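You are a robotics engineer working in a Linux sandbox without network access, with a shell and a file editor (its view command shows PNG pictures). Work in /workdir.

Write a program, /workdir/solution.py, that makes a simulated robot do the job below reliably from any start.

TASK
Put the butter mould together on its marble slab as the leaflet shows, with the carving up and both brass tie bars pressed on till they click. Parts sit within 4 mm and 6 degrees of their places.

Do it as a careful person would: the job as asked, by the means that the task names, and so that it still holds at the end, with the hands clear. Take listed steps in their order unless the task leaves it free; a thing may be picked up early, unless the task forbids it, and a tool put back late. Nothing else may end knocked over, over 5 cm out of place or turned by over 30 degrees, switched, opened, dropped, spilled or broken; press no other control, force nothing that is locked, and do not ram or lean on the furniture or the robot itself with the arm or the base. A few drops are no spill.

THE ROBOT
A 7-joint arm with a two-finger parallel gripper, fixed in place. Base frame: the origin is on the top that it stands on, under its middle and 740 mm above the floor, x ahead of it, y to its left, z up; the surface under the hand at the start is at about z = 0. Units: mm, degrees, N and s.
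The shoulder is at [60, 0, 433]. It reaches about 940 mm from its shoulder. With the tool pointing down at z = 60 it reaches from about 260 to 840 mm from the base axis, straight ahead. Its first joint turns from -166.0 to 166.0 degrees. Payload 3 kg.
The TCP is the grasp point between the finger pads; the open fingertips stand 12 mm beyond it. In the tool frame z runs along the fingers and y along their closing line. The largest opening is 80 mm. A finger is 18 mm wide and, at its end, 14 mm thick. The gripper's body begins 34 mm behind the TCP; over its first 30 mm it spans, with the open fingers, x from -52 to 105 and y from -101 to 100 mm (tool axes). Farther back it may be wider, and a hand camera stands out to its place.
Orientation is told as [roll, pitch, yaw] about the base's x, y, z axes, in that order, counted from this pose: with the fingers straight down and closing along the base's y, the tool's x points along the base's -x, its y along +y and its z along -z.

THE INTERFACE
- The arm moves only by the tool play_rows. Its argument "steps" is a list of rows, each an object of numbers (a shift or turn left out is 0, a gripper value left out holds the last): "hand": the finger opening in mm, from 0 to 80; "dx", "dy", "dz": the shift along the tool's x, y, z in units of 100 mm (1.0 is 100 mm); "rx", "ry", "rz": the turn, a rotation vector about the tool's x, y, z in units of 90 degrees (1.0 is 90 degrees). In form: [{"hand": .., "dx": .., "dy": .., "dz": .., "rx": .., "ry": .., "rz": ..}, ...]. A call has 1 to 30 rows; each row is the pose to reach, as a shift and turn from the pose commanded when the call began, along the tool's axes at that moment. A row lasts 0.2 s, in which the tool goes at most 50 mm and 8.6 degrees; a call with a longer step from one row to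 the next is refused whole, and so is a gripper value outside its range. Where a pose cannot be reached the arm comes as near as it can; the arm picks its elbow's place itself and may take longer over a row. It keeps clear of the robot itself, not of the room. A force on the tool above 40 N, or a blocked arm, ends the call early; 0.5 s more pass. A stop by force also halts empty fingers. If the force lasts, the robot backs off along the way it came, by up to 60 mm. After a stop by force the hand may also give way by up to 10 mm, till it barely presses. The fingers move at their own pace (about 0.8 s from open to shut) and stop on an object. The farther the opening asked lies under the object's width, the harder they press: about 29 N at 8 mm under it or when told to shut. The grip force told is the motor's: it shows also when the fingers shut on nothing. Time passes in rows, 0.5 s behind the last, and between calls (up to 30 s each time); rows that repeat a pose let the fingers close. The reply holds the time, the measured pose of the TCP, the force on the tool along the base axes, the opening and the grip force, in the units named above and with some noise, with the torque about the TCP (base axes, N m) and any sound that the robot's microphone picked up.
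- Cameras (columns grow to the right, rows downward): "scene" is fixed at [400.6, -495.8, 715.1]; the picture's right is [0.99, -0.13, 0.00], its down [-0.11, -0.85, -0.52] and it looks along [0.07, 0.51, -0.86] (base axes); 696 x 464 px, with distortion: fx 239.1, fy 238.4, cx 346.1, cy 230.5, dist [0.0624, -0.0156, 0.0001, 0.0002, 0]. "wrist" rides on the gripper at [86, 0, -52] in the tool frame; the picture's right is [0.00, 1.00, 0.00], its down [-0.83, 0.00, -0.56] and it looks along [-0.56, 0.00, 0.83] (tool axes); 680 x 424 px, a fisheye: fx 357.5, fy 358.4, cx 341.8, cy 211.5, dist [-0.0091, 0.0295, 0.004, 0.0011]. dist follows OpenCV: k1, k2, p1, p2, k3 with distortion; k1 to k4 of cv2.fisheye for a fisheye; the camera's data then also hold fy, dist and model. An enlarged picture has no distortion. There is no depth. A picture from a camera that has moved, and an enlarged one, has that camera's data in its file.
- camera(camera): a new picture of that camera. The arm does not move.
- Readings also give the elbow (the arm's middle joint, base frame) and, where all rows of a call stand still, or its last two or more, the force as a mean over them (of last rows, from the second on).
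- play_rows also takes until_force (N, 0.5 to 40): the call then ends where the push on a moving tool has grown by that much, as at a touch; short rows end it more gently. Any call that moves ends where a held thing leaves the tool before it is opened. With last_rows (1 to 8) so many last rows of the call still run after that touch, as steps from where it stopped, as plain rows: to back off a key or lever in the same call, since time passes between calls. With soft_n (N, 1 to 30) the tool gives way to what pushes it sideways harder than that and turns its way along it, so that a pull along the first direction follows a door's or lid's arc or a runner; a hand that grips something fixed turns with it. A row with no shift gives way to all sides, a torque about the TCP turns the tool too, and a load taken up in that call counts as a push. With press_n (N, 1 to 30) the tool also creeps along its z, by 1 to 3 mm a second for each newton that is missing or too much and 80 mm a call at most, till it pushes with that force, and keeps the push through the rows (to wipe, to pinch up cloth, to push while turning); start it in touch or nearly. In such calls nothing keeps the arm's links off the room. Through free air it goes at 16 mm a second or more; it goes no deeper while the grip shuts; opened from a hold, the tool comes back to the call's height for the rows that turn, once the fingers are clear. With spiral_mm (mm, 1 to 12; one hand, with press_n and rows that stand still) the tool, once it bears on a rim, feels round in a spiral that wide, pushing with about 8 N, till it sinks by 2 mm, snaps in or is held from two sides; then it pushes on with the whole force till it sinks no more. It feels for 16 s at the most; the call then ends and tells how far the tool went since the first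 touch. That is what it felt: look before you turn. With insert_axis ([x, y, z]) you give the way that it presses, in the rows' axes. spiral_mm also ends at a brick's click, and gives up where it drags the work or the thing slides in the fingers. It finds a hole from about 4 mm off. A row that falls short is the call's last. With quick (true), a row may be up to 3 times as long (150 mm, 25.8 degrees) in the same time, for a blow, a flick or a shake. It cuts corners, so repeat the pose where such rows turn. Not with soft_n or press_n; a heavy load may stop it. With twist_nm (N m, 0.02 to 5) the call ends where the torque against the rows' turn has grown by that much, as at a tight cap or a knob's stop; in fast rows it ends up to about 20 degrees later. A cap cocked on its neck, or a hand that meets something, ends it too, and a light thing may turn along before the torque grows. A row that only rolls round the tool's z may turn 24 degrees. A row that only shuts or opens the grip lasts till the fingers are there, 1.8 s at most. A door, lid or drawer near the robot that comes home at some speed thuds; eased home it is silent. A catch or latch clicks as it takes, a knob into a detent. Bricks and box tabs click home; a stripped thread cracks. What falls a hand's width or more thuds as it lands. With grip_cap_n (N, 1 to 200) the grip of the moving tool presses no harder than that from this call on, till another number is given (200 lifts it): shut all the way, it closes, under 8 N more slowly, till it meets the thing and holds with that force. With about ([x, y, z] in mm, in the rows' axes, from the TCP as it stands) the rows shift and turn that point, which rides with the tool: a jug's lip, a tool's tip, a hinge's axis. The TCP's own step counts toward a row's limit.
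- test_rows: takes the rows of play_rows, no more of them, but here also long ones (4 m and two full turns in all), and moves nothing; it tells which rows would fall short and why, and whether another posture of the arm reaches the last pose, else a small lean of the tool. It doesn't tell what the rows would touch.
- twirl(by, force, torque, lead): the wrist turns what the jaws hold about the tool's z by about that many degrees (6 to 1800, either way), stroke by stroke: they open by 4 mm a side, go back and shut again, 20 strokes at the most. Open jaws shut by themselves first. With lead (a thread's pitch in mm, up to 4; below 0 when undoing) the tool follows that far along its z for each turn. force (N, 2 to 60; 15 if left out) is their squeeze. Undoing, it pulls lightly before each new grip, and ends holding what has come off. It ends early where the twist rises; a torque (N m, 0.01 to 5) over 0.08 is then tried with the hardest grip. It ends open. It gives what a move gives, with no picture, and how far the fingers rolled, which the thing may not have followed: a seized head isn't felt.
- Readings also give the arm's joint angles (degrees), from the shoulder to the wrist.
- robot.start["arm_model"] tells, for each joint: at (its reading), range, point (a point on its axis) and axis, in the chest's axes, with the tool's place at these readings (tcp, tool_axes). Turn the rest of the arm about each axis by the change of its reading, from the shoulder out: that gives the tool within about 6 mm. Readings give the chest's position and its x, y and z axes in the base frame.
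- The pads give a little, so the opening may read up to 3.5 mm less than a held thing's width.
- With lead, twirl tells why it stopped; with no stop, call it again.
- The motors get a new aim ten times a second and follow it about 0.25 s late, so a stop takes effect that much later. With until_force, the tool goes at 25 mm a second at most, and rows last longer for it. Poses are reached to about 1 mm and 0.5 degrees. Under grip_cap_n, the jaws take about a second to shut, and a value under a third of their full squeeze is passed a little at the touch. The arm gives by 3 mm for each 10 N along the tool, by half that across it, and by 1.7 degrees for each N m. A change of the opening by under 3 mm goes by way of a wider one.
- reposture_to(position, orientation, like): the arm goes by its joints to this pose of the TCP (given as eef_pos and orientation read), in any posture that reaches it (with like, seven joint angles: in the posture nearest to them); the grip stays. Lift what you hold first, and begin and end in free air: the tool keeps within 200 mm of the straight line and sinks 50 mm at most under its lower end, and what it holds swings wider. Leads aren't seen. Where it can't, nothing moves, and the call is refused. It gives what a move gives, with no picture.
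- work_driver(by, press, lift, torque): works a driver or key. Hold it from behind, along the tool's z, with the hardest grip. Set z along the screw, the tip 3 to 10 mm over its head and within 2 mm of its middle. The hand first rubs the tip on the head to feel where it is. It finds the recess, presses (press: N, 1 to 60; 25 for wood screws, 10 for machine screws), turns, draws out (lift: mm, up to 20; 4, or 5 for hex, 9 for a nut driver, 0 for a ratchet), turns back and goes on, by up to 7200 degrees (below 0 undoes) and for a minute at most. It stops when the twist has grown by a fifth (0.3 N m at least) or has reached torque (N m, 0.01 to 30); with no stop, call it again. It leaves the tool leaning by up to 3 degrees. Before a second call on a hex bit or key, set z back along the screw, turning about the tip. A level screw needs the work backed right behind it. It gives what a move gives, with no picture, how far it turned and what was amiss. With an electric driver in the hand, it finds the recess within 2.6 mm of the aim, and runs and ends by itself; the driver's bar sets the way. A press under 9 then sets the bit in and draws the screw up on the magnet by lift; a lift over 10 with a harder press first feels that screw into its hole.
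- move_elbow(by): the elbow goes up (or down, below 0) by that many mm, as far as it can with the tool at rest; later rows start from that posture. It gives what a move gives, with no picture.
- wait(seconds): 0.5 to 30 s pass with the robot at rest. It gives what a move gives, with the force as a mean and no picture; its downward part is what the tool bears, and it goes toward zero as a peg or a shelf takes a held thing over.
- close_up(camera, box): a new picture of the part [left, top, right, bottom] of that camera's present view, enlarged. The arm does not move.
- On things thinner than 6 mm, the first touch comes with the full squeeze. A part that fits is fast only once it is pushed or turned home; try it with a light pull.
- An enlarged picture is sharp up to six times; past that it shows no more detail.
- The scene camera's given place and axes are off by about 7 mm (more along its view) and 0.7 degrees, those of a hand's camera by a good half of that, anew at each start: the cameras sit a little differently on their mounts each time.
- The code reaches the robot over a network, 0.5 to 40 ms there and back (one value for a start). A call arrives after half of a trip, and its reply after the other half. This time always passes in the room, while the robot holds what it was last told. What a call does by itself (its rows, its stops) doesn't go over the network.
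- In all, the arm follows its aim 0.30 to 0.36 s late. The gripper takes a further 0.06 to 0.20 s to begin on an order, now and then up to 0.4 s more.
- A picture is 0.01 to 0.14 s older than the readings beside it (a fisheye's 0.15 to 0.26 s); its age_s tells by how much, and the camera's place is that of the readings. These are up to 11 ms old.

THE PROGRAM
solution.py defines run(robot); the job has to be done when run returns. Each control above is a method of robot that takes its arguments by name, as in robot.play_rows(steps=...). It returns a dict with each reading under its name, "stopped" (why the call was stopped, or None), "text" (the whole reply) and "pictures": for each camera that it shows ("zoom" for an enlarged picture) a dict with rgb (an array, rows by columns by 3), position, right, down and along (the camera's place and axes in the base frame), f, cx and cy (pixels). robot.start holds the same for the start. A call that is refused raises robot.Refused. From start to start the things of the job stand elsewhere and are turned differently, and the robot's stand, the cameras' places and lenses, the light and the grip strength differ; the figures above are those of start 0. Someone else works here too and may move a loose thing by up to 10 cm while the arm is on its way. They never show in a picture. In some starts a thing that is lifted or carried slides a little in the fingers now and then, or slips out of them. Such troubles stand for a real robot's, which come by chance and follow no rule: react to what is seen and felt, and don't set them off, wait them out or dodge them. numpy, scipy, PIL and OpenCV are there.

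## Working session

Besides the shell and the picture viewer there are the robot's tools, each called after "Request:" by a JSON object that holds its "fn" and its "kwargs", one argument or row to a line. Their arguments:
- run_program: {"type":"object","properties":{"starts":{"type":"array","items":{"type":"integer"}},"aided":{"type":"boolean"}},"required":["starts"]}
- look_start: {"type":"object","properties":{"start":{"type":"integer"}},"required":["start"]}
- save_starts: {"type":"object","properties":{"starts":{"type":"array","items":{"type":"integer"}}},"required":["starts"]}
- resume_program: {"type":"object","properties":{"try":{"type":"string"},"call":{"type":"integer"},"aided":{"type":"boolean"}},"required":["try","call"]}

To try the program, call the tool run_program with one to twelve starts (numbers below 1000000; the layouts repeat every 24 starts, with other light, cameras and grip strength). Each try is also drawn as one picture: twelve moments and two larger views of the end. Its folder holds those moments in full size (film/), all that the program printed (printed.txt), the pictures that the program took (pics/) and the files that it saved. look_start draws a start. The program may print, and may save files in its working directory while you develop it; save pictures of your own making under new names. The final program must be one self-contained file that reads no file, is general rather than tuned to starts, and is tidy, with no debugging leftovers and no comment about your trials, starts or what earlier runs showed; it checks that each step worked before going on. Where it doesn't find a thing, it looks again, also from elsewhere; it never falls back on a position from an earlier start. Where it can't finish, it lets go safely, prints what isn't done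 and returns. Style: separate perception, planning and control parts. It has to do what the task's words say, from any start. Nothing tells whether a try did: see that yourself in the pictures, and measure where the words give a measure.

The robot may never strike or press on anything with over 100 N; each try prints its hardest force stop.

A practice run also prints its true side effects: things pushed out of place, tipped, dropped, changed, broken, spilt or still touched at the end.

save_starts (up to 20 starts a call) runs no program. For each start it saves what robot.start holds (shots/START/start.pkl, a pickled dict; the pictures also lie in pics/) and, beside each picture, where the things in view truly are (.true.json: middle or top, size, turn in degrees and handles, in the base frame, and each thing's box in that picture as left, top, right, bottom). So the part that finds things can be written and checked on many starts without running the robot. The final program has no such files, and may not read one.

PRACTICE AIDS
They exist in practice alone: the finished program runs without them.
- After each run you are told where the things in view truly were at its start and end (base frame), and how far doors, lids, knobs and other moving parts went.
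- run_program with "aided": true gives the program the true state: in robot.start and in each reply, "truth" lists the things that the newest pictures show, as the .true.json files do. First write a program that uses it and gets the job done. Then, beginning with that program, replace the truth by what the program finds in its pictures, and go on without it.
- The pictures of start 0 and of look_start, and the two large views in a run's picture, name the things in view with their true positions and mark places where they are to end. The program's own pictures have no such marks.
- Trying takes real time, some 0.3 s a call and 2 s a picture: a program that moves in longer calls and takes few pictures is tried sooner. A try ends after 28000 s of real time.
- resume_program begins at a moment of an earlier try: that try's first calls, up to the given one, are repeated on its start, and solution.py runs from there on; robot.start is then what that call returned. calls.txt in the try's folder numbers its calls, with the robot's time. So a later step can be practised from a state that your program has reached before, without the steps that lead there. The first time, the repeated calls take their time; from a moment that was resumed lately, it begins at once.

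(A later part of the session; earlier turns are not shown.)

View /workdir/runs/052_start284/film.png

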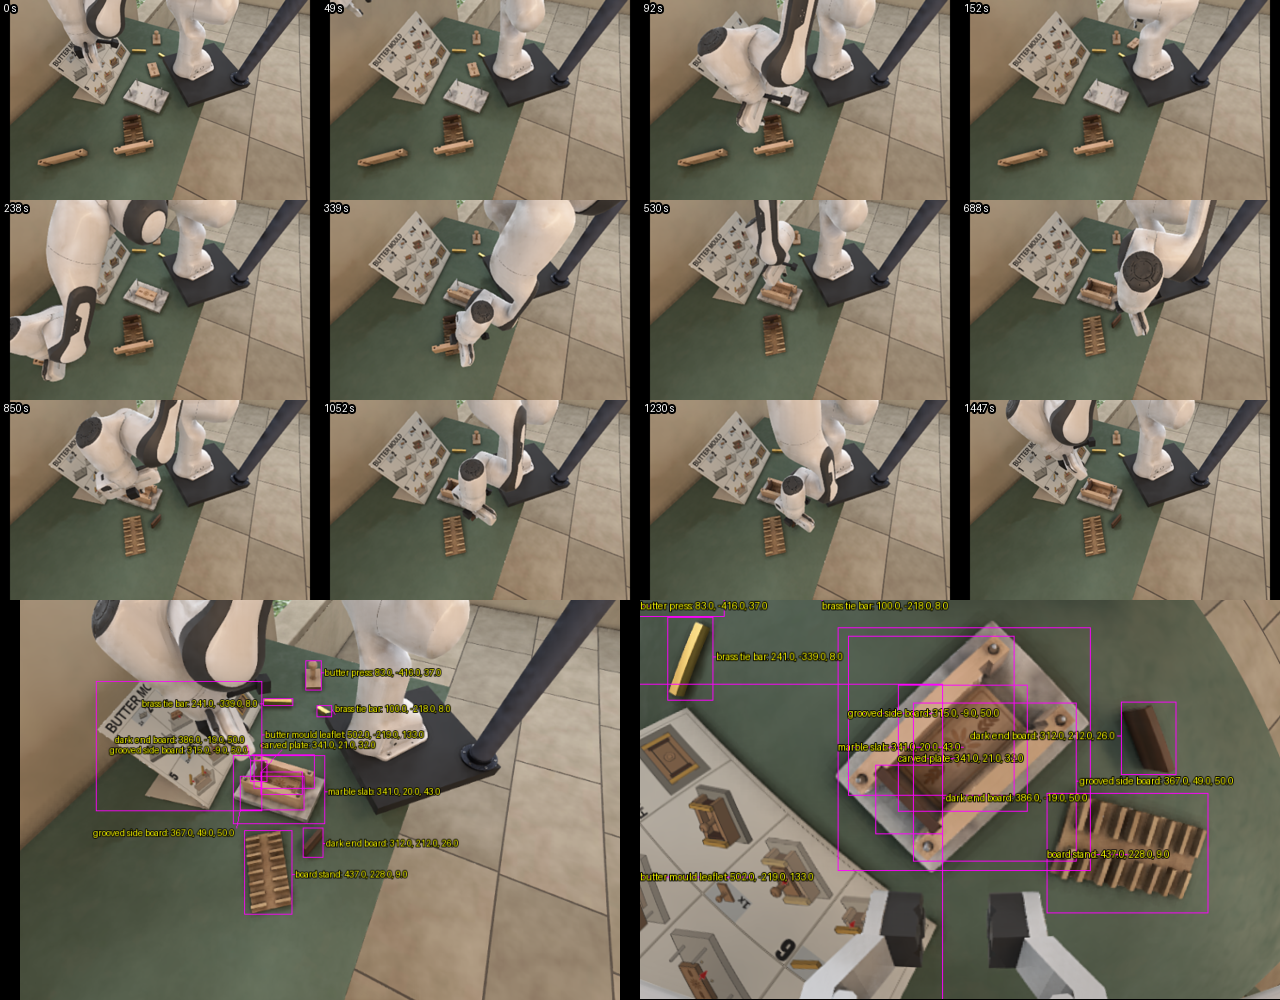

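```bash
cd /workdir; cat src/d_scene.py
```

```text
# ======================================================================================
# Perception: finding things and keeping track of them
# ======================================================================================


class Chart:
    """Several pictures merged into level maps of the table, one for each material and height."""

    CELL = 3.0
    COARSE = 4

    def __init__(self, views, centre=(370, 0), reach=(630, 950)):
        self.views = views
        self.corner = np.array(centre[:2], float) - reach
        self.cells = [self.COARSE * int(2 * r / self.CELL / self.COARSE) for r in reach]
        lines = [low + self.CELL * (np.arange(0, n, self.COARSE) + (self.COARSE - 1) / 2)
                 for low, n in zip(self.corner, self.cells)]
        self.coarse = np.stack(np.meshgrid(*lines, [0.0]), axis=-1)[:, :, 0]
        self.lookups, self.spaces = {}, {}

    def samples(self, material, height):
        """For each view, the likeness of each cell, and whether the cell is in sight."""
        if height not in self.lookups:
            points = self.coarse + height * UP
            self.lookups[height] = [(view.project(points).astype(np.float32), np.float32(view.sees(points, margin=3)))
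                                    for view in self.views]
        found = [cv2.remap(likeness(material, view.rgb, view.lens), cv2.resize(pixels, self.cells), None,
                           cv2.INTER_LINEAR) for view, (pixels, _) in zip(self.views, self.lookups[height])]
        return np.array(found), np.array([cv2.resize(seen, self.cells) > 0.99 for _, seen in self.lookups[height]])

    def open_space(self, height):
        """Where some view sees through to the table."""
        if height not in self.spaces:
            found, seen = self.samples("table", height)
            self.spaces[height] = (found * seen).max(axis=0)
        return self.spaces[height]

    def layer(self, material, height):
        found, seen = self.samples(material, height)
        return (found * seen).sum(axis=0) / np.maximum(seen.sum(axis=0), 1) * (1 - self.open_space(height))

    def patch(self, yaw, radius, xs, ys):
        """A soft mask of a rectangle that is turned by `yaw`."""
        line = np.arange(-radius, radius + 1) * self.CELL
        x, y = np.meshgrid(line, line)
        cos, sin = np.cos(np.radians(yaw)), np.sin(np.radians(yaw))
        mask = 1.0
        for value, (low, high) in ((cos * x + sin * y, xs), (cos * y - sin * x, ys)):
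            mask = mask * ramp(np.minimum(value - low, high - value), -self.CELL / 2, self.CELL / 2)
        return mask.astype(np.float32)

    def peaks(self, layer, regions, yaws, allowed=1.0):
        """The poses, best first, at which the weighted means of a layer over some rectangles add up highest."""
        radius = int(max(np.hypot(np.abs(xs).max(), np.abs(ys).max()) for _, xs, ys in regions) / self.CELL) + 1
        best, best_yaw = np.full(layer.shape, -1.0, np.float32), np.zeros(layer.shape)
        size = [fft.next_fast_len(n + 2 * radius, real=True) for n in layer.shape]
        spectrum = fft.rfft2(layer.astype(np.float32), size)
        for yaw in yaws:
            patches = [(weight, self.patch(yaw, radius, xs, ys)) for weight, xs, ys in regions]
            kernel = sum(weight * patch / patch.sum() for weight, patch in patches)
            score = fft.irfft2(spectrum * fft.rfft2(kernel[::-1, ::-1], size), size)
            score = score[radius:radius + layer.shape[0], radius:radius + layer.shape[1]]
            best_yaw[score > best] = yaw
            best = np.maximum(best, score)
        best = best * allowed
        rows, columns = np.nonzero((best == ndimage.maximum_filter(best, 9)) & (best > 0.15))
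        order = np.argsort(-best[rows, columns])[:12]
        return [(float(best[row, column]),
                 flat_pose(*(self.corner + self.CELL * np.array([column, row])), 0, best_yaw[row, column]))
                for row, column in zip(rows[order], columns[order])]

    def footprints(self, layer, length, width):
        """Where a layer shows a free-standing rectangle of this size on the table."""
        x, y = length / 2, width / 2
        regions = [(1.0, (-x, x), (-y, y))]
        regions += [(-0.3, (-x, x), ys) for ys in ((y + 3, y + 12), (-y - 12, -y - 3))]
        regions += [(-0.2, xs, (-y, y)) for xs in ((x + 3, x + 12), (-x - 12, -x - 3))]
        table_near = ndimage.uniform_filter(self.open_space(0), int((length + 120) / self.CELL))
        return self.peaks(layer, regions, np.arange(0, 180, min(6.0, 600 / length)), ramp(table_near, 0.1, 0.25))

    def candidates(self, shape):
        """Likely poses of a thing that stands on the table or in the board stand, best first."""
        length, width, height = shape.size
        if shape is SIDE:
            layer = self.layer("light wood", height + 2) * (1 - self.open_space(20))
        elif shape is END:
            layer = np.minimum(self.layer("dark wood", height + 2), self.layer("dark wood", 28))
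        elif shape.material == "marble":
            materials = ["marble"] + ["any wood"] * bool(shape.members)
            layer = sum(self.layer(material, 20) for material in materials).clip(0, 1) * (1 - self.open_space(4))
        else:
            material = "light wood" if shape.material == "wood" else shape.material
            layer = self.layer(material, min(height, 14)) * (1 - self.open_space(4))
        return self.footprints(layer, length, width)

    def table(self):
        """A map of how far inside the table's edges each cell lies."""
        gaps = ndimage.distance_transform_edt(self.open_space(0) < 0.5) * self.CELL
        return ndimage.distance_transform_edt(ndimage.binary_fill_holes(gaps < 30)) * self.CELL - 30

    def outline(self):
        """A mask of the table's top, with all that stands on it."""
        patches, _ = ndimage.label(self.open_space(0) > 0.5)
        top = np.uint8(patches == np.bincount(patches[patches > 0], minlength=2).argmax())
        return ndimage.minimum_filter(cv2.fillConvexPoly(top, cv2.convexHull(cv2.findNonZero(top)), 1), 9)

    def blobs(self, material):
        """Places where something of this material lies on the table, the plainest first."""
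        layer = self.layer(material, 10) * (1 - self.open_space(4)) * self.outline()
        return [pose[:3, 3] for _, pose in self.peaks(layer, [(1.0, (-15, 15), (-15, 15))], [0])]

    def cells_at(self, points):
        """The rows and the columns of some points."""
        places = np.clip(np.rint((points[:, :2] - self.corner) / self.CELL), 0, np.array(self.cells) - 1).astype(int)
        return places[:, 1], places[:, 0]

    def leaflet(self):
        """The leaflet's pose, from its foot line."""
        layer = (1 - self.open_space(0)) * ramp(ndimage.maximum_filter(self.layer("paper", 0), 5), 0.1, 0.5)
        regions = [(1.0, (-205, 205), (2, 45)), (-0.6, (-205, 205), (-25, -2)),
                   (-0.2, (215, 250), (2, 30)), (-0.2, (-250, -215), (2, 30))]
        table_near = ramp(ndimage.uniform_filter(self.open_space(0), 60), 0.05, 0.15)
        for score, pose in self.peaks(layer, regions, np.arange(0, 360, 3.0), table_near):
            if score > 0.5 and inverse(pose)[1, 3] < 0:
                return pose
        return None


@dataclass(eq=False)
class Thing:
    shape: Shape
    pose: np.ndarray
    seat: np.ndarray = None     # its pose in the slab's frame, once it is built in
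    misses: int = 0             # how often it did not go into its seat

    def blocks(self):
        return moved(self.shape.blocks, self.pose)

    def middle(self):
        return (self.pose @ self.shape.middle())[:3, 3]

    def attitude(self):
        return attitude(self.shape, self.pose)


def nearest_views(views, point, count):
    seeing = [view for view in views if view.sees(point[None], margin=10)[0]]
    return sorted(seeing, key=lambda view: np.linalg.norm(view.eye() - point))[:count]


def mean_colours(view, pose, spots, spread):
    """The mean colour round each of some spots on a level face, and whether all of them are in sight."""
    around = np.array([(x, y, 0) for x in (-spread, 0, spread) for y in (-spread, 0, spread)])
    points = transform(pose, np.array(spots, float)[:, None] + around)
    return view.colours(view.project(points)).mean(axis=1), view.sees(points).all()


def groove_evidence(pose, views):
    """Above zero if a side board's grooves are in the +y face of this pose, below zero if in the other."""
    evidence = 0.0
    for view, end in itertools.product(views, (-1, 1)):
        spots = [(end * x, side * 6.5, BOARD_HEIGHT) for side in (1, -1) for x in (GROOVE_X, GROOVE_X - 11)]
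        colours, seen = mean_colours(view, pose, spots, 1.0)
        if seen:
            logs = np.log(colours + 4)
            closeness = 200 / np.linalg.norm(view.eye() - transform(pose, spots[0]))
            evidence += closeness ** 2 * (np.linalg.norm(logs[0] - logs[1]) - np.linalg.norm(logs[2] - logs[3]))
    return evidence


def knob_evidence(pose, views):
    """Near 1 if something wooden stands where the press has its knob, near 0 if some view sees past it."""
    spots = [(x, y, KNOB_HEIGHT + 6) for x, y in rectangle(8, 8)]
    samples = [mean_colours(view, pose, spots, 2.0) + (view.lens,) for view in views]
    return min((likeness("wood", colours, lens).mean() for colours, seen, lens in samples if seen), default=0.5)


def facing(views, pose, normal):
    """The views that look at a face of a part from its front."""
    return [view for view in views if unit(transform(inverse(pose), view.eye())) @ normal > 0.3]


def carving_evidence(pose, views):
    """Above zero if the top of a plate at this pose shows the dark flower and ears of corn, below zero if not."""
    spots = [(x, y, PLATE_HEIGHT) for x, y in [(-33, 0), (0, 0), (33, 0)] + rectangle(66, 28)]
    samples = [mean_colours(view, pose, spots, 2.5) for view in facing(views, pose, UP)]
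    shades = [np.log(colours.mean(axis=1) + 4) for colours, seen in samples if seen]
    return np.median([shade[3:].min() - shade[:3].max() for shade in shades]) - 0.06 if shades else 0.0


def hole_evidence(pose, views):
    """Above zero if the underside of a bar at this pose shows its two holes, dark or glinting; below zero if not."""
    strips = [[(middle + x, y, 0) for x in range(-6, 7)] for middle in (-POST_Y, POST_Y, -24, 24) for y in (-2, 0, 2)]
    points, contrasts = transform(pose, strips), []
    for view in facing(views, pose, -UP):
        if view.sees(points).all():
            shades = np.log(view.colours(view.project(points)).mean(axis=2) + 15)
            unevenness = shades.std(axis=1).reshape(2, -1).mean(axis=1)
            contrasts.append(unevenness[0] - unevenness[1])
    return np.mean(contrasts) - 0.055 if contrasts else 0.0


MARKS = {PLATE: carving_evidence, BAR: hole_evidence}


def squared(shape, pose):
    """The pose after the least turn about a part's middle that makes one of its faces level, and that turn's angle."""
    middle = pose @ shape.middle()
    up = middle[:3, np.abs(middle[2, :3]).argmax()]
    lean = unit(np.cross(up * np.sign(up[2]), UP)) * np.degrees(np.arccos(min(abs(up[2]), 1)))
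    return shift(*middle[:3, 3]) @ turn(*lean) @ shift(*-middle[:3, 3]) @ pose, np.linalg.norm(lean)


def settled(shape, pose):
    """A pose that is all but level, made quite level, and set on the surface that it all but touches."""
    level, lean = squared(shape, pose)
    drop = min(np.array([0, STAND_FLOOR, STAND.size[2], SLAB_TOP]) - lowest(moved(shape.blocks, level)), key=abs)
    return shape.righted(pose if lean > 4 else shift(z=drop * (abs(drop) < 3)) @ level)


class Scene:
    """What is known of the things on the table."""

    KIT = {PLATE: 1, SIDE: 2, END: 2, BAR: 2, PRESS: 1}     # in the order of the leaflet
    SUPPORT = 0.45

    def __init__(self):
        self.slab = self.leaflet = self.stand = self.chart = self.table = None
        self.explored = False
        self.slab_lost = False  # whether the slab was missed at its place, and has not been looked for since
        self.parts = []
        self.leads = []         # the shapes of parts to look for, each with the place where it was last known

    def things(self):
        return [thing for thing in [self.slab, self.leaflet, self.stand] + self.parts if thing is not None]

    def obstacles(self, *without):
        return [block for thing in self.things() if thing not in without for block in thing.blocks()]

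    def loose(self, shape=None):
        return [part for part in self.parts if part.seat is None and shape in (None, part.shape)]

    def missing(self, shape):
        return self.KIT[shape] - sum(part.shape is shape for part in self.parts)

    def next_shape(self):
        """What the leaflet asks for next; None when all is built in."""
        return next((shape for shape, count in self.KIT.items() if len(self.built(shape)) < count), None)

    def on_slab(self, part):
        return separation(part.blocks(), [OVER_SLAB.moved(self.slab.pose)]) < 0

    def remove(self, part):
        self.parts = [other for other in self.parts if other is not part]

    def forget(self, part):
        """Drops what is known of a part, and notes where to look for it."""
        if part in self.parts:
            self.remove(part)
            self.leads.append((part.shape, part.middle() * (1, 1, 0) + 20 * UP))

    def built(self, shape=None):
        return [part for part in self.parts if part.seat is not None and shape in (None, part.shape)]

    def is_free(self, seat, shape):
        return not any(np.allclose(part.seat[:3, 3], seat[:3, 3]) for part in self.built(shape))

    def table_margin(self, points):
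        """How far inside the table's edges the outermost of the points lies."""
        return self.table[self.chart.cells_at(points)].min()

    def set_slab(self, pose):
        self.slab = self.slab or Thing(SLAB, pose)
        self.slab.pose, self.slab_lost = pose, False
        for part in self.built():
            part.pose = pose @ part.seat

    def build_in(self, part, seat):
        part.seat, part.pose = seat, self.slab.pose @ seat

    def find_room(self, views):
        """Finds the table's top and the leaflet in views of the whole table."""
        self.chart = Chart(views)
        self.table = self.chart.table()
        pose = self.chart.leaflet()
        if pose is not None:
            self.leaflet = Thing(LEAFLET, pose)

    def find_slab(self, views):
        """Tells whether the slab, with what is built on it, was found somewhere on the table."""
        mould, top, best = self.mould(), self.chart.outline(), None
        poses = [pose for _, pose in Chart(self.screened(views)).candidates(mould)] if views else []
        for pose in [pose for pose in poses if top[self.chart.cells_at(pose[None, :3, 3])][0]][:3]:
            if self.slab and np.dot(pose[:3, 0], self.slab.pose[:3, 0]) < 0:
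                pose = pose @ turn(z=180)
            fit = fit_lying(mould, pose, nearest_views(views, pose[:3, 3] + SLAB_TOP * UP, 1), 15)
            if fit.support > (best.support + 0.1 if best else 0.35):
                best = fit
        if best:
            self.set_slab(best.pose)
        return best is not None

    def screened(self, views):
        """The views with the leaflet, whose drawings look like parts, blanked out."""
        return [view.behind(self.leaflet.blocks()) for view in views] if self.leaflet else views

    def in_stand(self, pose):
        return self.stand is not None and self.stand.blocks()[0].distance(pose[:3, 3] * (1, 1, 0) + UP) < 0

    def find_parts(self, views, *area):
        """Adds the missing parts that the views show."""
        views = self.screened(views)
        chart = Chart(views, *area)
        for shape in (SIDE, END, BAR):
            if self.missing(shape):
                self.parts += self.confirm(shape, chart.candidates(shape), views, self.missing(shape))
        lacking = [shape for shape in (PLATE, PRESS) if self.missing(shape)]
        if lacking:
            found = self.confirm(PLATE, chart.candidates(PLATE), views, len(lacking))
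            found.sort(key=lambda thing: self.press_evidence(thing.pose, views))
            if len(found) < len(lacking):
                lacking = [PRESS if self.press_evidence(thing.pose, views) > 0.85 else PLATE for thing in found]
            for shape, thing in zip(lacking, found):
                thing.shape = shape
                self.locate(thing, nearest_views(views, thing.middle(), 3), 5)
                self.parts.append(thing)

    @staticmethod
    def press_evidence(pose, views):
        return knob_evidence(pose, views) - 3 * carving_evidence(pose, nearest_views(views, pose[:3, 3], 3))

    def find_stand(self, views, *area):
        views = self.screened(views)
        chart, blocks, best = Chart(views, *area), self.obstacles(self.stand), 0.6
        for score, pose in chart.footprints(chart.layer("any wood", 14), *STAND.size[:2])[:2]:
            near = nearest_views(views, pose[:3, 3] + 20 * UP, 2)
            for fit in (fit_lying(STAND, pose @ turn(z=flip), near, 15, blocks) for flip in (0, 180)):
                if score + fit.support > best:
                    best, self.stand = score + fit.support, Thing(STAND, fit.pose)

    def follow_stand(self, views):
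        """Updates the stand's pose if the views show it."""
        if self.stand is None:
            return
        fit = self.fit(self.stand, views, 12)
        if fit.support > self.SUPPORT and fit.doubt < 1:
            self.stand.pose = fit.pose
        elif fit.support < 0.7 * self.SUPPORT and fit.count > 200:
            self.find_stand(views, self.stand.middle(), (300, 300))

    def confirm(self, shape, candidates, views, count):
        """The best candidates whose edges show in the pictures and that keep clear of known things."""
        ranked = []
        for score, pose in candidates[:count + 3]:
            thing = Thing(shape, pose @ shift(z=STAND_FLOOR * self.in_stand(pose)))
            if score > 0.4 * candidates[0][0] and separation(thing.blocks(), self.obstacles(self.stand)) > -6:
                fit = self.fit(thing, nearest_views(views, thing.middle(), 3), 8)
                if fit.support > 0.8 * self.SUPPORT:
                    ranked.append((score + fit.support, Thing(shape, fit.pose)))
        chosen = []
        for _, thing in sorted(ranked, key=lambda entry: -entry[0]):
            if all(separation(thing.blocks(), other.blocks()) > 2 for other in chosen):
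                chosen.append(thing)
        return chosen[:count]

    def fit(self, thing, views, reach):
        """Matches a thing, near where it is thought to be, against the views."""
        blocks = self.obstacles(thing)
        fit = fit_lying(thing.shape, thing.pose, views, reach, blocks)
        if thing.shape is SIDE and thing.attitude() == UPRIGHT and groove_evidence(fit.pose, views) < 0:
            fit = fit_lying(SIDE, fit.pose @ turn(z=180), views, 3, blocks)
        return fit

    def slots(self, shape, place, views):
        """The poses that the views suggest for a board in each free slot of the stand near a place."""
        for x in SLOTS.get(shape, ()) if self.stand else ():
            pose = self.stand.pose @ flat_pose(x, 0, STAND_FLOOR, 90)
            free = separation(moved(shape.blocks, pose), self.obstacles(self.stand)) > 0
            if free and np.linalg.norm(pose[:3, 3] - place) < Hunt.REACH:
                yield search_pose(shape, pose, views, (12, 3, 0, 10, 0, 3), self.obstacles())

    def find_fallen(self, shape, place, views, seats):
        """Adds a missing part that lies in whatever way near a place, or in a seat; tells which, or None."""
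        blocks, views = self.obstacles(), self.screened(views)
        hunt, best, part = Hunt(shape, place, views, self.things()), 0.7, None
        guesses = [*hunt.best(4), *self.slots(shape, place, views)]
        for pose, heading in itertools.product(guesses, LOOKALIKES[shape][:2]):
            fit = refine_pose(shape, shape.turned(pose, heading), views, (3, 3, 3, 5, 5, 5), blocks, shape.middle())
            merit = fit.support + hunt.scores((fit.pose @ shape.middle())[None])[0]
            if merit > best and fit.support > 0.8 * self.SUPPORT and fit.doubt < 4:
                best, part = merit, Thing(shape, settled(shape, fit.pose))
        if part is None:
            fits = [self.seating(Thing(shape, self.slab.pose @ seat, seat), views) for seat in seats]
            fit = max((fit for fit in fits if fit.count > 100), key=lambda fit: fit.support, default=None)
            if fit is None or fit.support < self.SUPPORT:
                return None
            part = Thing(shape, fit.pose)
        self.parts.append(part)
        return part

    def orient(self, part, views):
        """Settles which face of a bar has the holes, or of the plate the carving."""
        views = [view.behind(self.obstacles(part)) for view in views]
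        poses = [part.shape.turned(part.pose, heading) for heading in LOOKALIKES[part.shape]]
        part.pose = max(poses, key=lambda pose: MARKS[part.shape](pose, views) + 0.005 * pose[2, 2])

    def review(self, blocks, views, *without):
        """Follows the things near some blocks, and notes those that are gone."""
        for part in self.loose():
            if part not in without and separation(blocks, part.blocks()) < 70:
                fit = self.fit(part, views, 12)
                if fit.support > 0.8 * self.SUPPORT:
                    part.pose = fit.pose
                elif fit.count > 40:
                    self.forget(part)
        if separation(blocks, self.slab.blocks()) < 40:
            self.locate_mould(views)

    def check_parts(self, view, *without):
        """Forgets the loose parts in whose places a view shows the bare table."""
        for part in self.loose():
            core = part.shape.middle() @ np.diag(np.r_[np.maximum(np.array(part.shape.size) / 2 - 8, 0), 1])
            points = transform(part.pose @ core, list(itertools.product((-1, -0.5, 0, 0.5, 1), repeat=3)))
            seen = view.sees(points, margin=5) & (np.linalg.norm(points - view.eye(), axis=1) < 330)
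            bare = likeness("table", view.colours(view.project(points[None])), view.lens)[0]
            if part not in without and (bare * seen).mean() > 0.25:
                self.forget(part)

    def strays(self, shape, views):
        """Places where views of the whole table show a part's material, but nothing is known."""
        places = []
        for place in Chart([view.behind(self.obstacles()) for view in views]).blobs(shape.material):
            known = min(block.distance(place + 5 * UP) for block in self.obstacles() + ROBOT_FOOT)
            if known > 15 and all(np.linalg.norm(place - other) > 120 for other in places):
                places.append(place + 20 * UP)
        return places[:2]

    def locate(self, thing, views, reach):
        """Updates a thing's pose; tells whether it was there."""
        fit = self.fit(thing, views, reach)
        there = fit.support > (self.SUPPORT if fit.doubt < 2.5 else 0.7)
        if there:
            thing.pose = fit.pose
        return there

    def mould(self, *without):
        """The slab and the parts that are built in, as one shape."""
        return replace(SLAB, members=[(part.shape, part.seat) for part in self.built() if part not in without])

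    def locate_mould(self, views, *without):
        """Updates the slab's pose, or notes that it is gone; tells whether the views fixed its pose."""
        mould, pose = self.mould(*without), self.slab.pose
        blocks = [block for part in self.loose() + list(without) for block in part.blocks()]
        pose = shift(z=-pose[2, 3]) @ pose
        fits = [refine_pose(mould, search_pose(mould, pose, views, ranges, blocks), views, (5, 5, 1.5, 0, 0, 2), blocks)
                for ranges in ((3, 3, 2, 0, 0, 1), (10, 10, 0, 0, 0, 4))]
        fit = max(fits, key=lambda fit: fit.support)
        if fit.support > self.SUPPORT and fit.doubt < 1.5:
            self.set_slab(fit.pose)
            return True
        self.slab_lost |= fit.support <= self.SUPPORT and fit.count >= 25
        return False

    def locate_held(self, part, tool, views):
        """Updates the pose of a part that is between the fingers; tells whether it was seen there."""
        shape, held, knob = part.shape, inverse(tool) @ part.pose, part.shape is PRESS
        pivot = shape.middle() @ turn(*-rotation_vector(held))
        freedom = (2, 2, 2, 3, 3, 4) if knob else (2, 0.3, 1.5, 0.5, 1.5, 1.5)
        best = refine_pose(shape, part.pose, views, freedom, (), pivot)
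        bar = max(best.merit + 0.06, self.SUPPORT)
        slips = [(0, 0, swing) for swing in range(-90, 91, 10)]
        slips += [(x, z, 0) for x in (0, 21, -21) for z in (0, 14, 27) if x or z]
        for x, z, swing in sorted(slips, key=np.linalg.norm):
            start, size = tool @ shift(x, 0, z) @ turn(y=swing) @ held, np.linalg.norm((x, z, swing))
            sinks = (start @ shape.middle())[2, 3] < part.middle()[2] + 1
            if best.merit < 0.85 if size <= 20 else sinks and best.support < 0.55:
                start = search_pose(shape, start, views, (11, 6 * knob, 8, 0, 6, 6 * knob), (), pivot)
                fit = refine_pose(shape, start, views, freedom, (), pivot)
                if fit.merit > bar + size / 300 and fit.support > 0.5 and fit.count > 30:
                    best, bar = fit, fit.merit
        if best.support > self.SUPPORT:
            part.pose = best.pose
        return best.support > self.SUPPORT

    def seating(self, part, views):
        """How a part that was let go at its seat lies: the fit of its pose."""
        blocks, home = self.obstacles(part), self.slab.pose @ part.seat
        freedom = (1.5, 1.5, 3, 1, 3, 1.5)
        near = refine_pose(part.shape, home, views, freedom, blocks)
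        raised = search_pose(part.shape, shift(z=6) @ home, views, (2, 2, 7, 0, 5, 0), blocks)
        raised = refine_pose(part.shape, raised, views, freedom, blocks)
        return raised if raised.support > near.support + 0.08 else near

    def is_home(self, part, views):
        """Whether a part that was built in looks as it should."""
        self.locate_mould(views, part)
        fit = self.seating(part, views)
        offset = inverse(part.pose) @ fit.pose
        placed = fit.support > 0.8 * self.SUPPORT and offset[2, 3] < 2.2 and is_near(np.eye(4), offset, 4, 2.5)
        return placed or fit.count < 25
```

```bash
cd /workdir; cat src/b_models.py; sed -n 1,80p dev.py
```

```text
# ======================================================================================
# Models.  A part's frame has its origin in the middle of its underside, x along its length.
# ======================================================================================

SLAB_TOP = 24.0
PLATE_HEIGHT = 16.0
BOARD_HEIGHT = 52.0
STAND_FLOOR = 6.0
POST_X, POST_Y, POST_TOP = 75.0, 39.0, 85.0
GROOVE_X = 60.0
KNOB_HEIGHT, KNOB_RADIUS = 62.0, 16.8
EDGE_SPACING = 2.0


@dataclass(eq=False)
class Shape:
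    """A thing's size, colour and solid blocks, and the lines that pictures are matched against.

    Each entry of `edges` is a point, the edge's direction and the normals of its two faces.
    Each entry of `rods` is a point on the axis of an upright round rod, and the rod's radius.
    """
    name: str
    size: tuple
    material: str
    blocks: list
    rounding: float = 0.3
    edges: np.ndarray = field(default_factory=lambda: np.zeros((0, 4, 3)))
    rods: np.ndarray = field(default_factory=lambda: np.zeros((0, 4)))
    knob: tuple = None                              # the height, radius and half height of an ellipsoid on the z axis
    members: list = field(default_factory=list)     # other shapes that are fixed to it, each with its pose
    reversible: bool = False                        # whether it is the same upside down

    def middle(self):
        return shift(z=self.size[2] / 2)

    def turned(self, pose, heading):
        """The pose after a turn about the shape's own middle."""
        return pose @ self.middle() @ heading @ inverse(self.middle())

    def righted(self, pose):
        return self.turned(pose, turn(y=180)) if self.reversible and pose[2, 2] < 0 else pose

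    def resting(self, heading):
        """The pose, with this heading, at which it touches the table and has its middle over the origin."""
        pose = heading @ inverse(self.middle())
        return shift(z=-lowest(moved(self.blocks, pose))) @ pose

    def add_edge(self, start, end, face, other_face):
        start, end = np.array(start, float), np.array(end, float)
        count = max(1, int(np.linalg.norm(end - start) / EDGE_SPACING))
        points = start + np.outer((np.arange(count) + 0.5) / count, end - start)
        self.edges = np.r_[self.edges, [[point, unit(end - start), face, other_face] for point in points]]

    def add_prism(self, outline, low, high):
        """The edges of an upright prism over a counter-clockwise outline."""
        corners = np.array([(x, y, 0.0) for x, y in outline])
        normals = np.cross(unit(np.roll(corners, -1, axis=0) - corners), UP)
        for i, corner in enumerate(corners):
            following = corners[(i + 1) % len(corners)]
            inset = unit(following - corner) * 0.5
            self.add_edge(corner + inset + high * UP, following - inset + high * UP, UP, normals[i])
            self.add_edge(corner + inset + low * UP, following - inset + low * UP, -UP, normals[i])
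            if np.cross(normals[i - 1], normals[i])[2] > 0:
                self.add_edge(corner + (low + 1) * UP, corner + (high - 1) * UP, normals[i - 1], normals[i])

    def add_drawing(self, outline, height):
        """Lines on a level face."""
        corners = np.array([(x, y, height) for x, y in outline], float)
        for corner, following in zip(corners, np.roll(corners, -1, axis=0)):
            self.add_edge(corner, following, UP, UP)

    def add_rod(self, x, y, radius, low, high):
        self.rods = np.r_[self.rods, [(x, y, z, radius) for z in np.arange(low, high, EDGE_SPACING)]]


def rectangle(length, width):
    return [(x * length / 2, y * width / 2) for x, y in ((-1, -1), (1, -1), (1, 1), (-1, 1))]


def block_shape(name, length, width, height, material, outline=None, **options):
    block = Box.spanning((-length / 2, length / 2), (-width / 2, width / 2), (0, height))
    shape = Shape(name, (length, width, height), material, [block], **options)
    shape.add_prism(outline or rectangle(length, width), 0, height)
    return shape


def slab_shape():
    shape = block_shape("marble slab", 220, 140, SLAB_TOP, "marble", rounding=1.5)
    for x, y in rectangle(2 * POST_X, 2 * POST_Y):
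        shape.blocks.append(Box.spanning((x - 3, x + 3), (y - 3, y + 3), (SLAB_TOP, POST_TOP)))
        shape.add_rod(x, y, 3.0, POST_TOP - 40, POST_TOP - 4)
    return shape


def plate_shape():
    """A carved line runs round the top."""
    shape = block_shape("carved plate", 108, 58, PLATE_HEIGHT, "wood")
    shape.add_drawing(rectangle(99.8, 49.4), PLATE_HEIGHT)
    shape.add_drawing(rectangle(97.0, 46.6), PLATE_HEIGHT)
    return shape


def side_board_shape():
    """The grooves are in the +y face; the holes for the posts are countersunk."""
    inner, outer = GROOVE_X - 5.8, GROOVE_X + 5.8
    half = [(85, -9), (85, 9), (outer, 9), (outer, 4), (inner, 4), (inner, 9)]
    outline = half + [(-x, y) for x, y in half[::-1]]
    shape = block_shape("side board", 170, 18, BOARD_HEIGHT, "wood", outline, reversible=True)
    lands = ((-85, -outer), (-inner, inner), (outer, 85))
    shape.blocks = [Box.spanning(xs, ys, (0, BOARD_HEIGHT))
                    for xs, ys in [((-85, 85), (-9, 4))] + [(land, (-9, 9)) for land in lands]]
    angles = np.radians(np.arange(0, 360, 30))
    for x in (-POST_X, POST_X):
        shape.add_drawing(zip(x + 4.9 * np.cos(angles), 4.9 * np.sin(angles)), BOARD_HEIGHT)
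    return shape


def press_shape():
    shape = block_shape("butter press", 108, 57.4, 11.8, "wood", rounding=0.8)
    shape.blocks += [Box.spanning((-r, r), (-r, r), zs) for r, zs in ((9, (10, 50)), (15, (50, 74)))]
    shape.knob = (KNOB_HEIGHT, KNOB_RADIUS, 13.0)
    return shape


def stand_shape():
    """A floor with rows of ribs, between which the boards stand."""
    shape = Shape("board stand", (190, 90, 18), "any wood", [Box.spanning((-95, 95), (-45, 45), (0, 18))])
    shape.add_prism(rectangle(190, 90), 0, STAND_FLOOR)
    for x, y in itertools.product((-85, -59, -33, -7, 19, 37, 63, 81), (-27.5, 27.5)):
        shape.add_prism(np.add(rectangle(6, 35), (x, y)), STAND_FLOOR, 18)
    return shape


SLAB = slab_shape()
PLATE = plate_shape()
SIDE = side_board_shape()
END = block_shape("end board", 68, 10, BOARD_HEIGHT, "dark wood", reversible=True)
BAR = block_shape("tie bar", 96, 16, 16, "brass")
PRESS = press_shape()
STAND = stand_shape()

# Where along the stand a board may stand in a slot, whichever way round the stand is.
SLOTS = {SIDE: (-72, -20, 20, 72), END: (-72, -28, 28, 72)}

# The turns that leave a part's outline as it is, but tell in its grooves, its carving or its holes.
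LOOKALIKES = {SIDE: [turn(), turn(z=180)], END: [turn()], PRESS: [turn()], PLATE: [turn(), turn(x=180)],
              BAR: [turn(x=roll) for roll in (0, 90, 180, 270)]}

# A part that has fallen over is brought upright again, if need be by way of standing on its end.
UPRIGHT, ON_END, LYING = range(3)
HEADINGS = (turn(), turn(y=180), turn(y=90), turn(y=-90), turn(x=90), turn(x=-90))


def attitude(shape, pose):
    if shape.righted(pose)[2, 2] > 0.75:
        return UPRIGHT
    return ON_END if abs(pose[2, 0]) > 0.75 and shape is not PRESS else LYING


def rests(shape):
    """The ways in which a part can be set on the table, the most upright first."""
    return sorted(map(shape.resting, HEADINGS[:1] if shape.knob else HEADINGS), key=lambda pose: attitude(shape, pose))


RESTS = {shape: rests(shape) for shape in LOOKALIKES}

# The leaflet's frame has its origin in the middle of its foot line; it leans back toward +y, where the wall is.
LEAFLET = Shape("leaflet", (420, 190, 265), "paper",
                [Box.spanning((-210, 210), (0, 100), (0, 306)).moved(turn(x=-30)),
                 Box.spanning((-210, 210), (130, 200), (0, 265)),
                 Box.spanning((-1500, 1500), (212, 600), (0, 360))])

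# The hand is given in the tool frame, the robot's foot in the base frame.
FINGERTIP = 12.0
WIDEST = 80.0
CAMERA = shift(86, 0, -52) @ turn(y=-34.1) @ turn(z=90)
HAND_BODY = [Box.spanning((-24, 24), (-101, 101), (-60, -34)), Box.spanning((-32, 32), (-101, 101), (-100, -60)),
             Box.spanning((-52, -30), (-18, 18), (-102, -56)), Box.spanning((72, 106), (-14, 14), (-80, -42)),
             Box.spanning((30, 90), (-10, 10), (-102, -66)), Box.spanning((-46, 46), (-104, 104), (-150, -100))]
ROBOT_FOOT = [Box.spanning((-215, 146), (-130, 215), (75, 100)), Box.spanning((-100, 100), (-100, 100), (0, 75)),
              Box.spanning((-100, 148), (-95, 95), (100, 400))]
MAST = Box.spanning((-205, -110), (110, 200), (100, 1200))
OVER_SLAB = Box.spanning((-105, 105), (-65, 65), (SLAB_TOP, 200))
TABLE = Box.spanning((-2000, 2000), (-2000, 2000), (-100, 0))


@lru_cache
def finger_blocks(opening):
    layers = ((14, FINGERTIP, -12), (20, -12, -22), (26, -22, -34))
    return [Box.spanning((-9, 9), (side * opening / 2, side * (opening / 2 + thickness)), (low, high))
            for side in (-1, 1) for thickness, low, high in layers]
import glob,pickle,sys,time,os
for _f in sorted(glob.glob('/workdir/src/*.py')): exec(compile(open(_f).read(),_f,'exec'))
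from PIL import Image
np.set_printoptions(precision=2,suppress=True,linewidth=170)
SH={'marble slab':SLAB,'carved plate':PLATE,'grooved side board':SIDE,'dark end board':END,'brass tie bar':BAR,'butter press':PRESS}
def true_pose(t):
    return flat_pose(*t['centre'][:2],t['foot_top_z'][0],t['yaw']+(90 if t['name'] in('dark end board','brass tie bar') else 0))
def draw(view,shape,pose,img=None,blocks=(),tol=0.5):
    img=view.rgb.astype(np.uint8).copy() if img is None else img
    p=EdgeProbe(view,shape,pose,3,blocks)
    if p.count:
        f,w=p.match(np.zeros(p.count),tol)
        for q,ww in zip(p.pixels,w): cv2.circle(img,tuple((q*16).round().astype(int)),20,(int(255*(1-ww)),0 if ww<.5 else 255,255 if ww>=.5 else 0),-1,cv2.LINE_AA,4)
    return img
def montage(ims,path,cols,size=None):
    ims=[Image.fromarray(i) for i in ims]
    if size:
        for i in ims: i.thumbnail((size,size))
    w=max(i.size[0] for i in ims); h=max(i.size[1] for i in ims)
    W=Image.new('RGB',(w*cols,h*((len(ims)+cols-1)//cols)))
    for k,i in enumerate(ims): W.paste(i,((k%cols)*w,(k//cols)*h))
    W.save(path)
def ortho(view,pose,xr,yr,z,ppm=10,grid=5):
    xs=np.arange(xr[0],xr[1],1/ppm); ys=np.arange(yr[1],yr[0],-1/ppm)
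    X,Y=np.meshgrid(xs,ys); P=transform(pose,np.dstack([X,Y,np.full_like(X,z)]))
    im=view.colours(view.project(P)).clip(0,255).astype(np.uint8)
    if grid:
        for x in range(int(np.ceil(xr[0]/grid))*grid,int(xr[1]),grid):
            u=int(round((x-xr[0])*ppm)); im[::4,u]=(255,0,0); cv2.putText(im,str(x),(u+1,10),0,0.35,(255,255,0))
        for y in range(int(np.ceil(yr[0]/grid))*grid+grid,int(yr[1]),grid):
            u=int(round((yr[1]-y)*ppm)); im[min(u,len(im)-1),::4]=(255,0,0); cv2.putText(im,str(y),(1,u-1),0,0.35,(255,255,0))
    return im

def layout(n):
    """all true things of layout n"""
    import json
    th={}
    fs=glob.glob('/workdir/shots/%d/pics/*.true.json'%n)+glob.glob('/workdir/shots/%d/pics/*.true.json'%(n+24))
    for f in fs:
        for t in json.load(open(f))['things']: th[(t['name'],round(t['centre'][0]/8),round(t['centre'][1]/8))]=t
    return list(th.values())
def cmp_scene(sc,truth):
    out=[]
    for th in sc.things():
        nm={'side board':'grooved side board','end board':'dark end board','tie bar':'brass tie bar','leaflet':'butter mould leaflet'}.get(th.shape.name,th.shape.name)
        Ts=[true_pose(t)@shift(y=-97*('leaflet' in nm)) for t in truth if t['name']==nm]
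        if not Ts: out.append(th.shape.name+' ?'); continue
        T=min(Ts,key=lambda T:np.linalg.norm(T[:3,3]-th.pose[:3,3])); d=inverse(T)@th.pose
        a=wrap(yaw_of(d),360 if th.shape in(SIDE,LEAFLET) else 180); e=np.linalg.norm(d[:3,3])
        bad=e>(5 if th.shape not in(LEAFLET,STAND) else 12) or abs(a)>3
        out.append(('!!' if bad else '')+'%s %.0f/%.0f'%(th.shape.name.split()[-2 if 'board'==th.shape.name.split()[-1] else -1],e,a))
    miss=[s.name for s in Scene.KIT if sc.missing(s)]
    return ', '.join(out)+('  MISSING '+str(miss) if miss else '')

import json
NAMES={s.name:s for s in (SLAB,PLATE,SIDE,END,BAR,PRESS,STAND,LEAFLET)}
def load_looks(run):
    L=pickle.load(open(run+'/looks.pkl','rb'))
    fs=sorted(glob.glob(run+'/pics/*_wrist.json'),key=lambda f:int(os.path.basename(f).split('_')[0]))[1:]
    for l,f in zip(L,fs[-len(L):]): l['file']=f[:-5]
    return L
def load_pic(f):
    p=json.load(open(f+'.json')); p['rgb']=np.array(Image.open(f+'.png').convert('RGB')); return p
def view_of(l):
    lens=Lens(); lens.mount=l['mount']; lens.table=l['table']
    return View(load_pic(l['file']),lens,moved(finger_blocks(l['opening']),l['tool'])+ROBOT_FOOT)
def scene_of(l):
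    sc=Scene(); held=None
    for name,pose,seat,h in l['things']:
        sh=NAMES[name] if name in NAMES else [s for s in globals().values() if isinstance(s,Shape) and s.name==name][0]
        t=Thing(sh,pose.copy(),seat)
        if sh is SLAB: sc.slab=t
        elif sh is LEAFLET: sc.leaflet=t
        elif sh is STAND: sc.stand=t
        else: sc.parts.append(t)
        if h: held=t
    return sc,held
```

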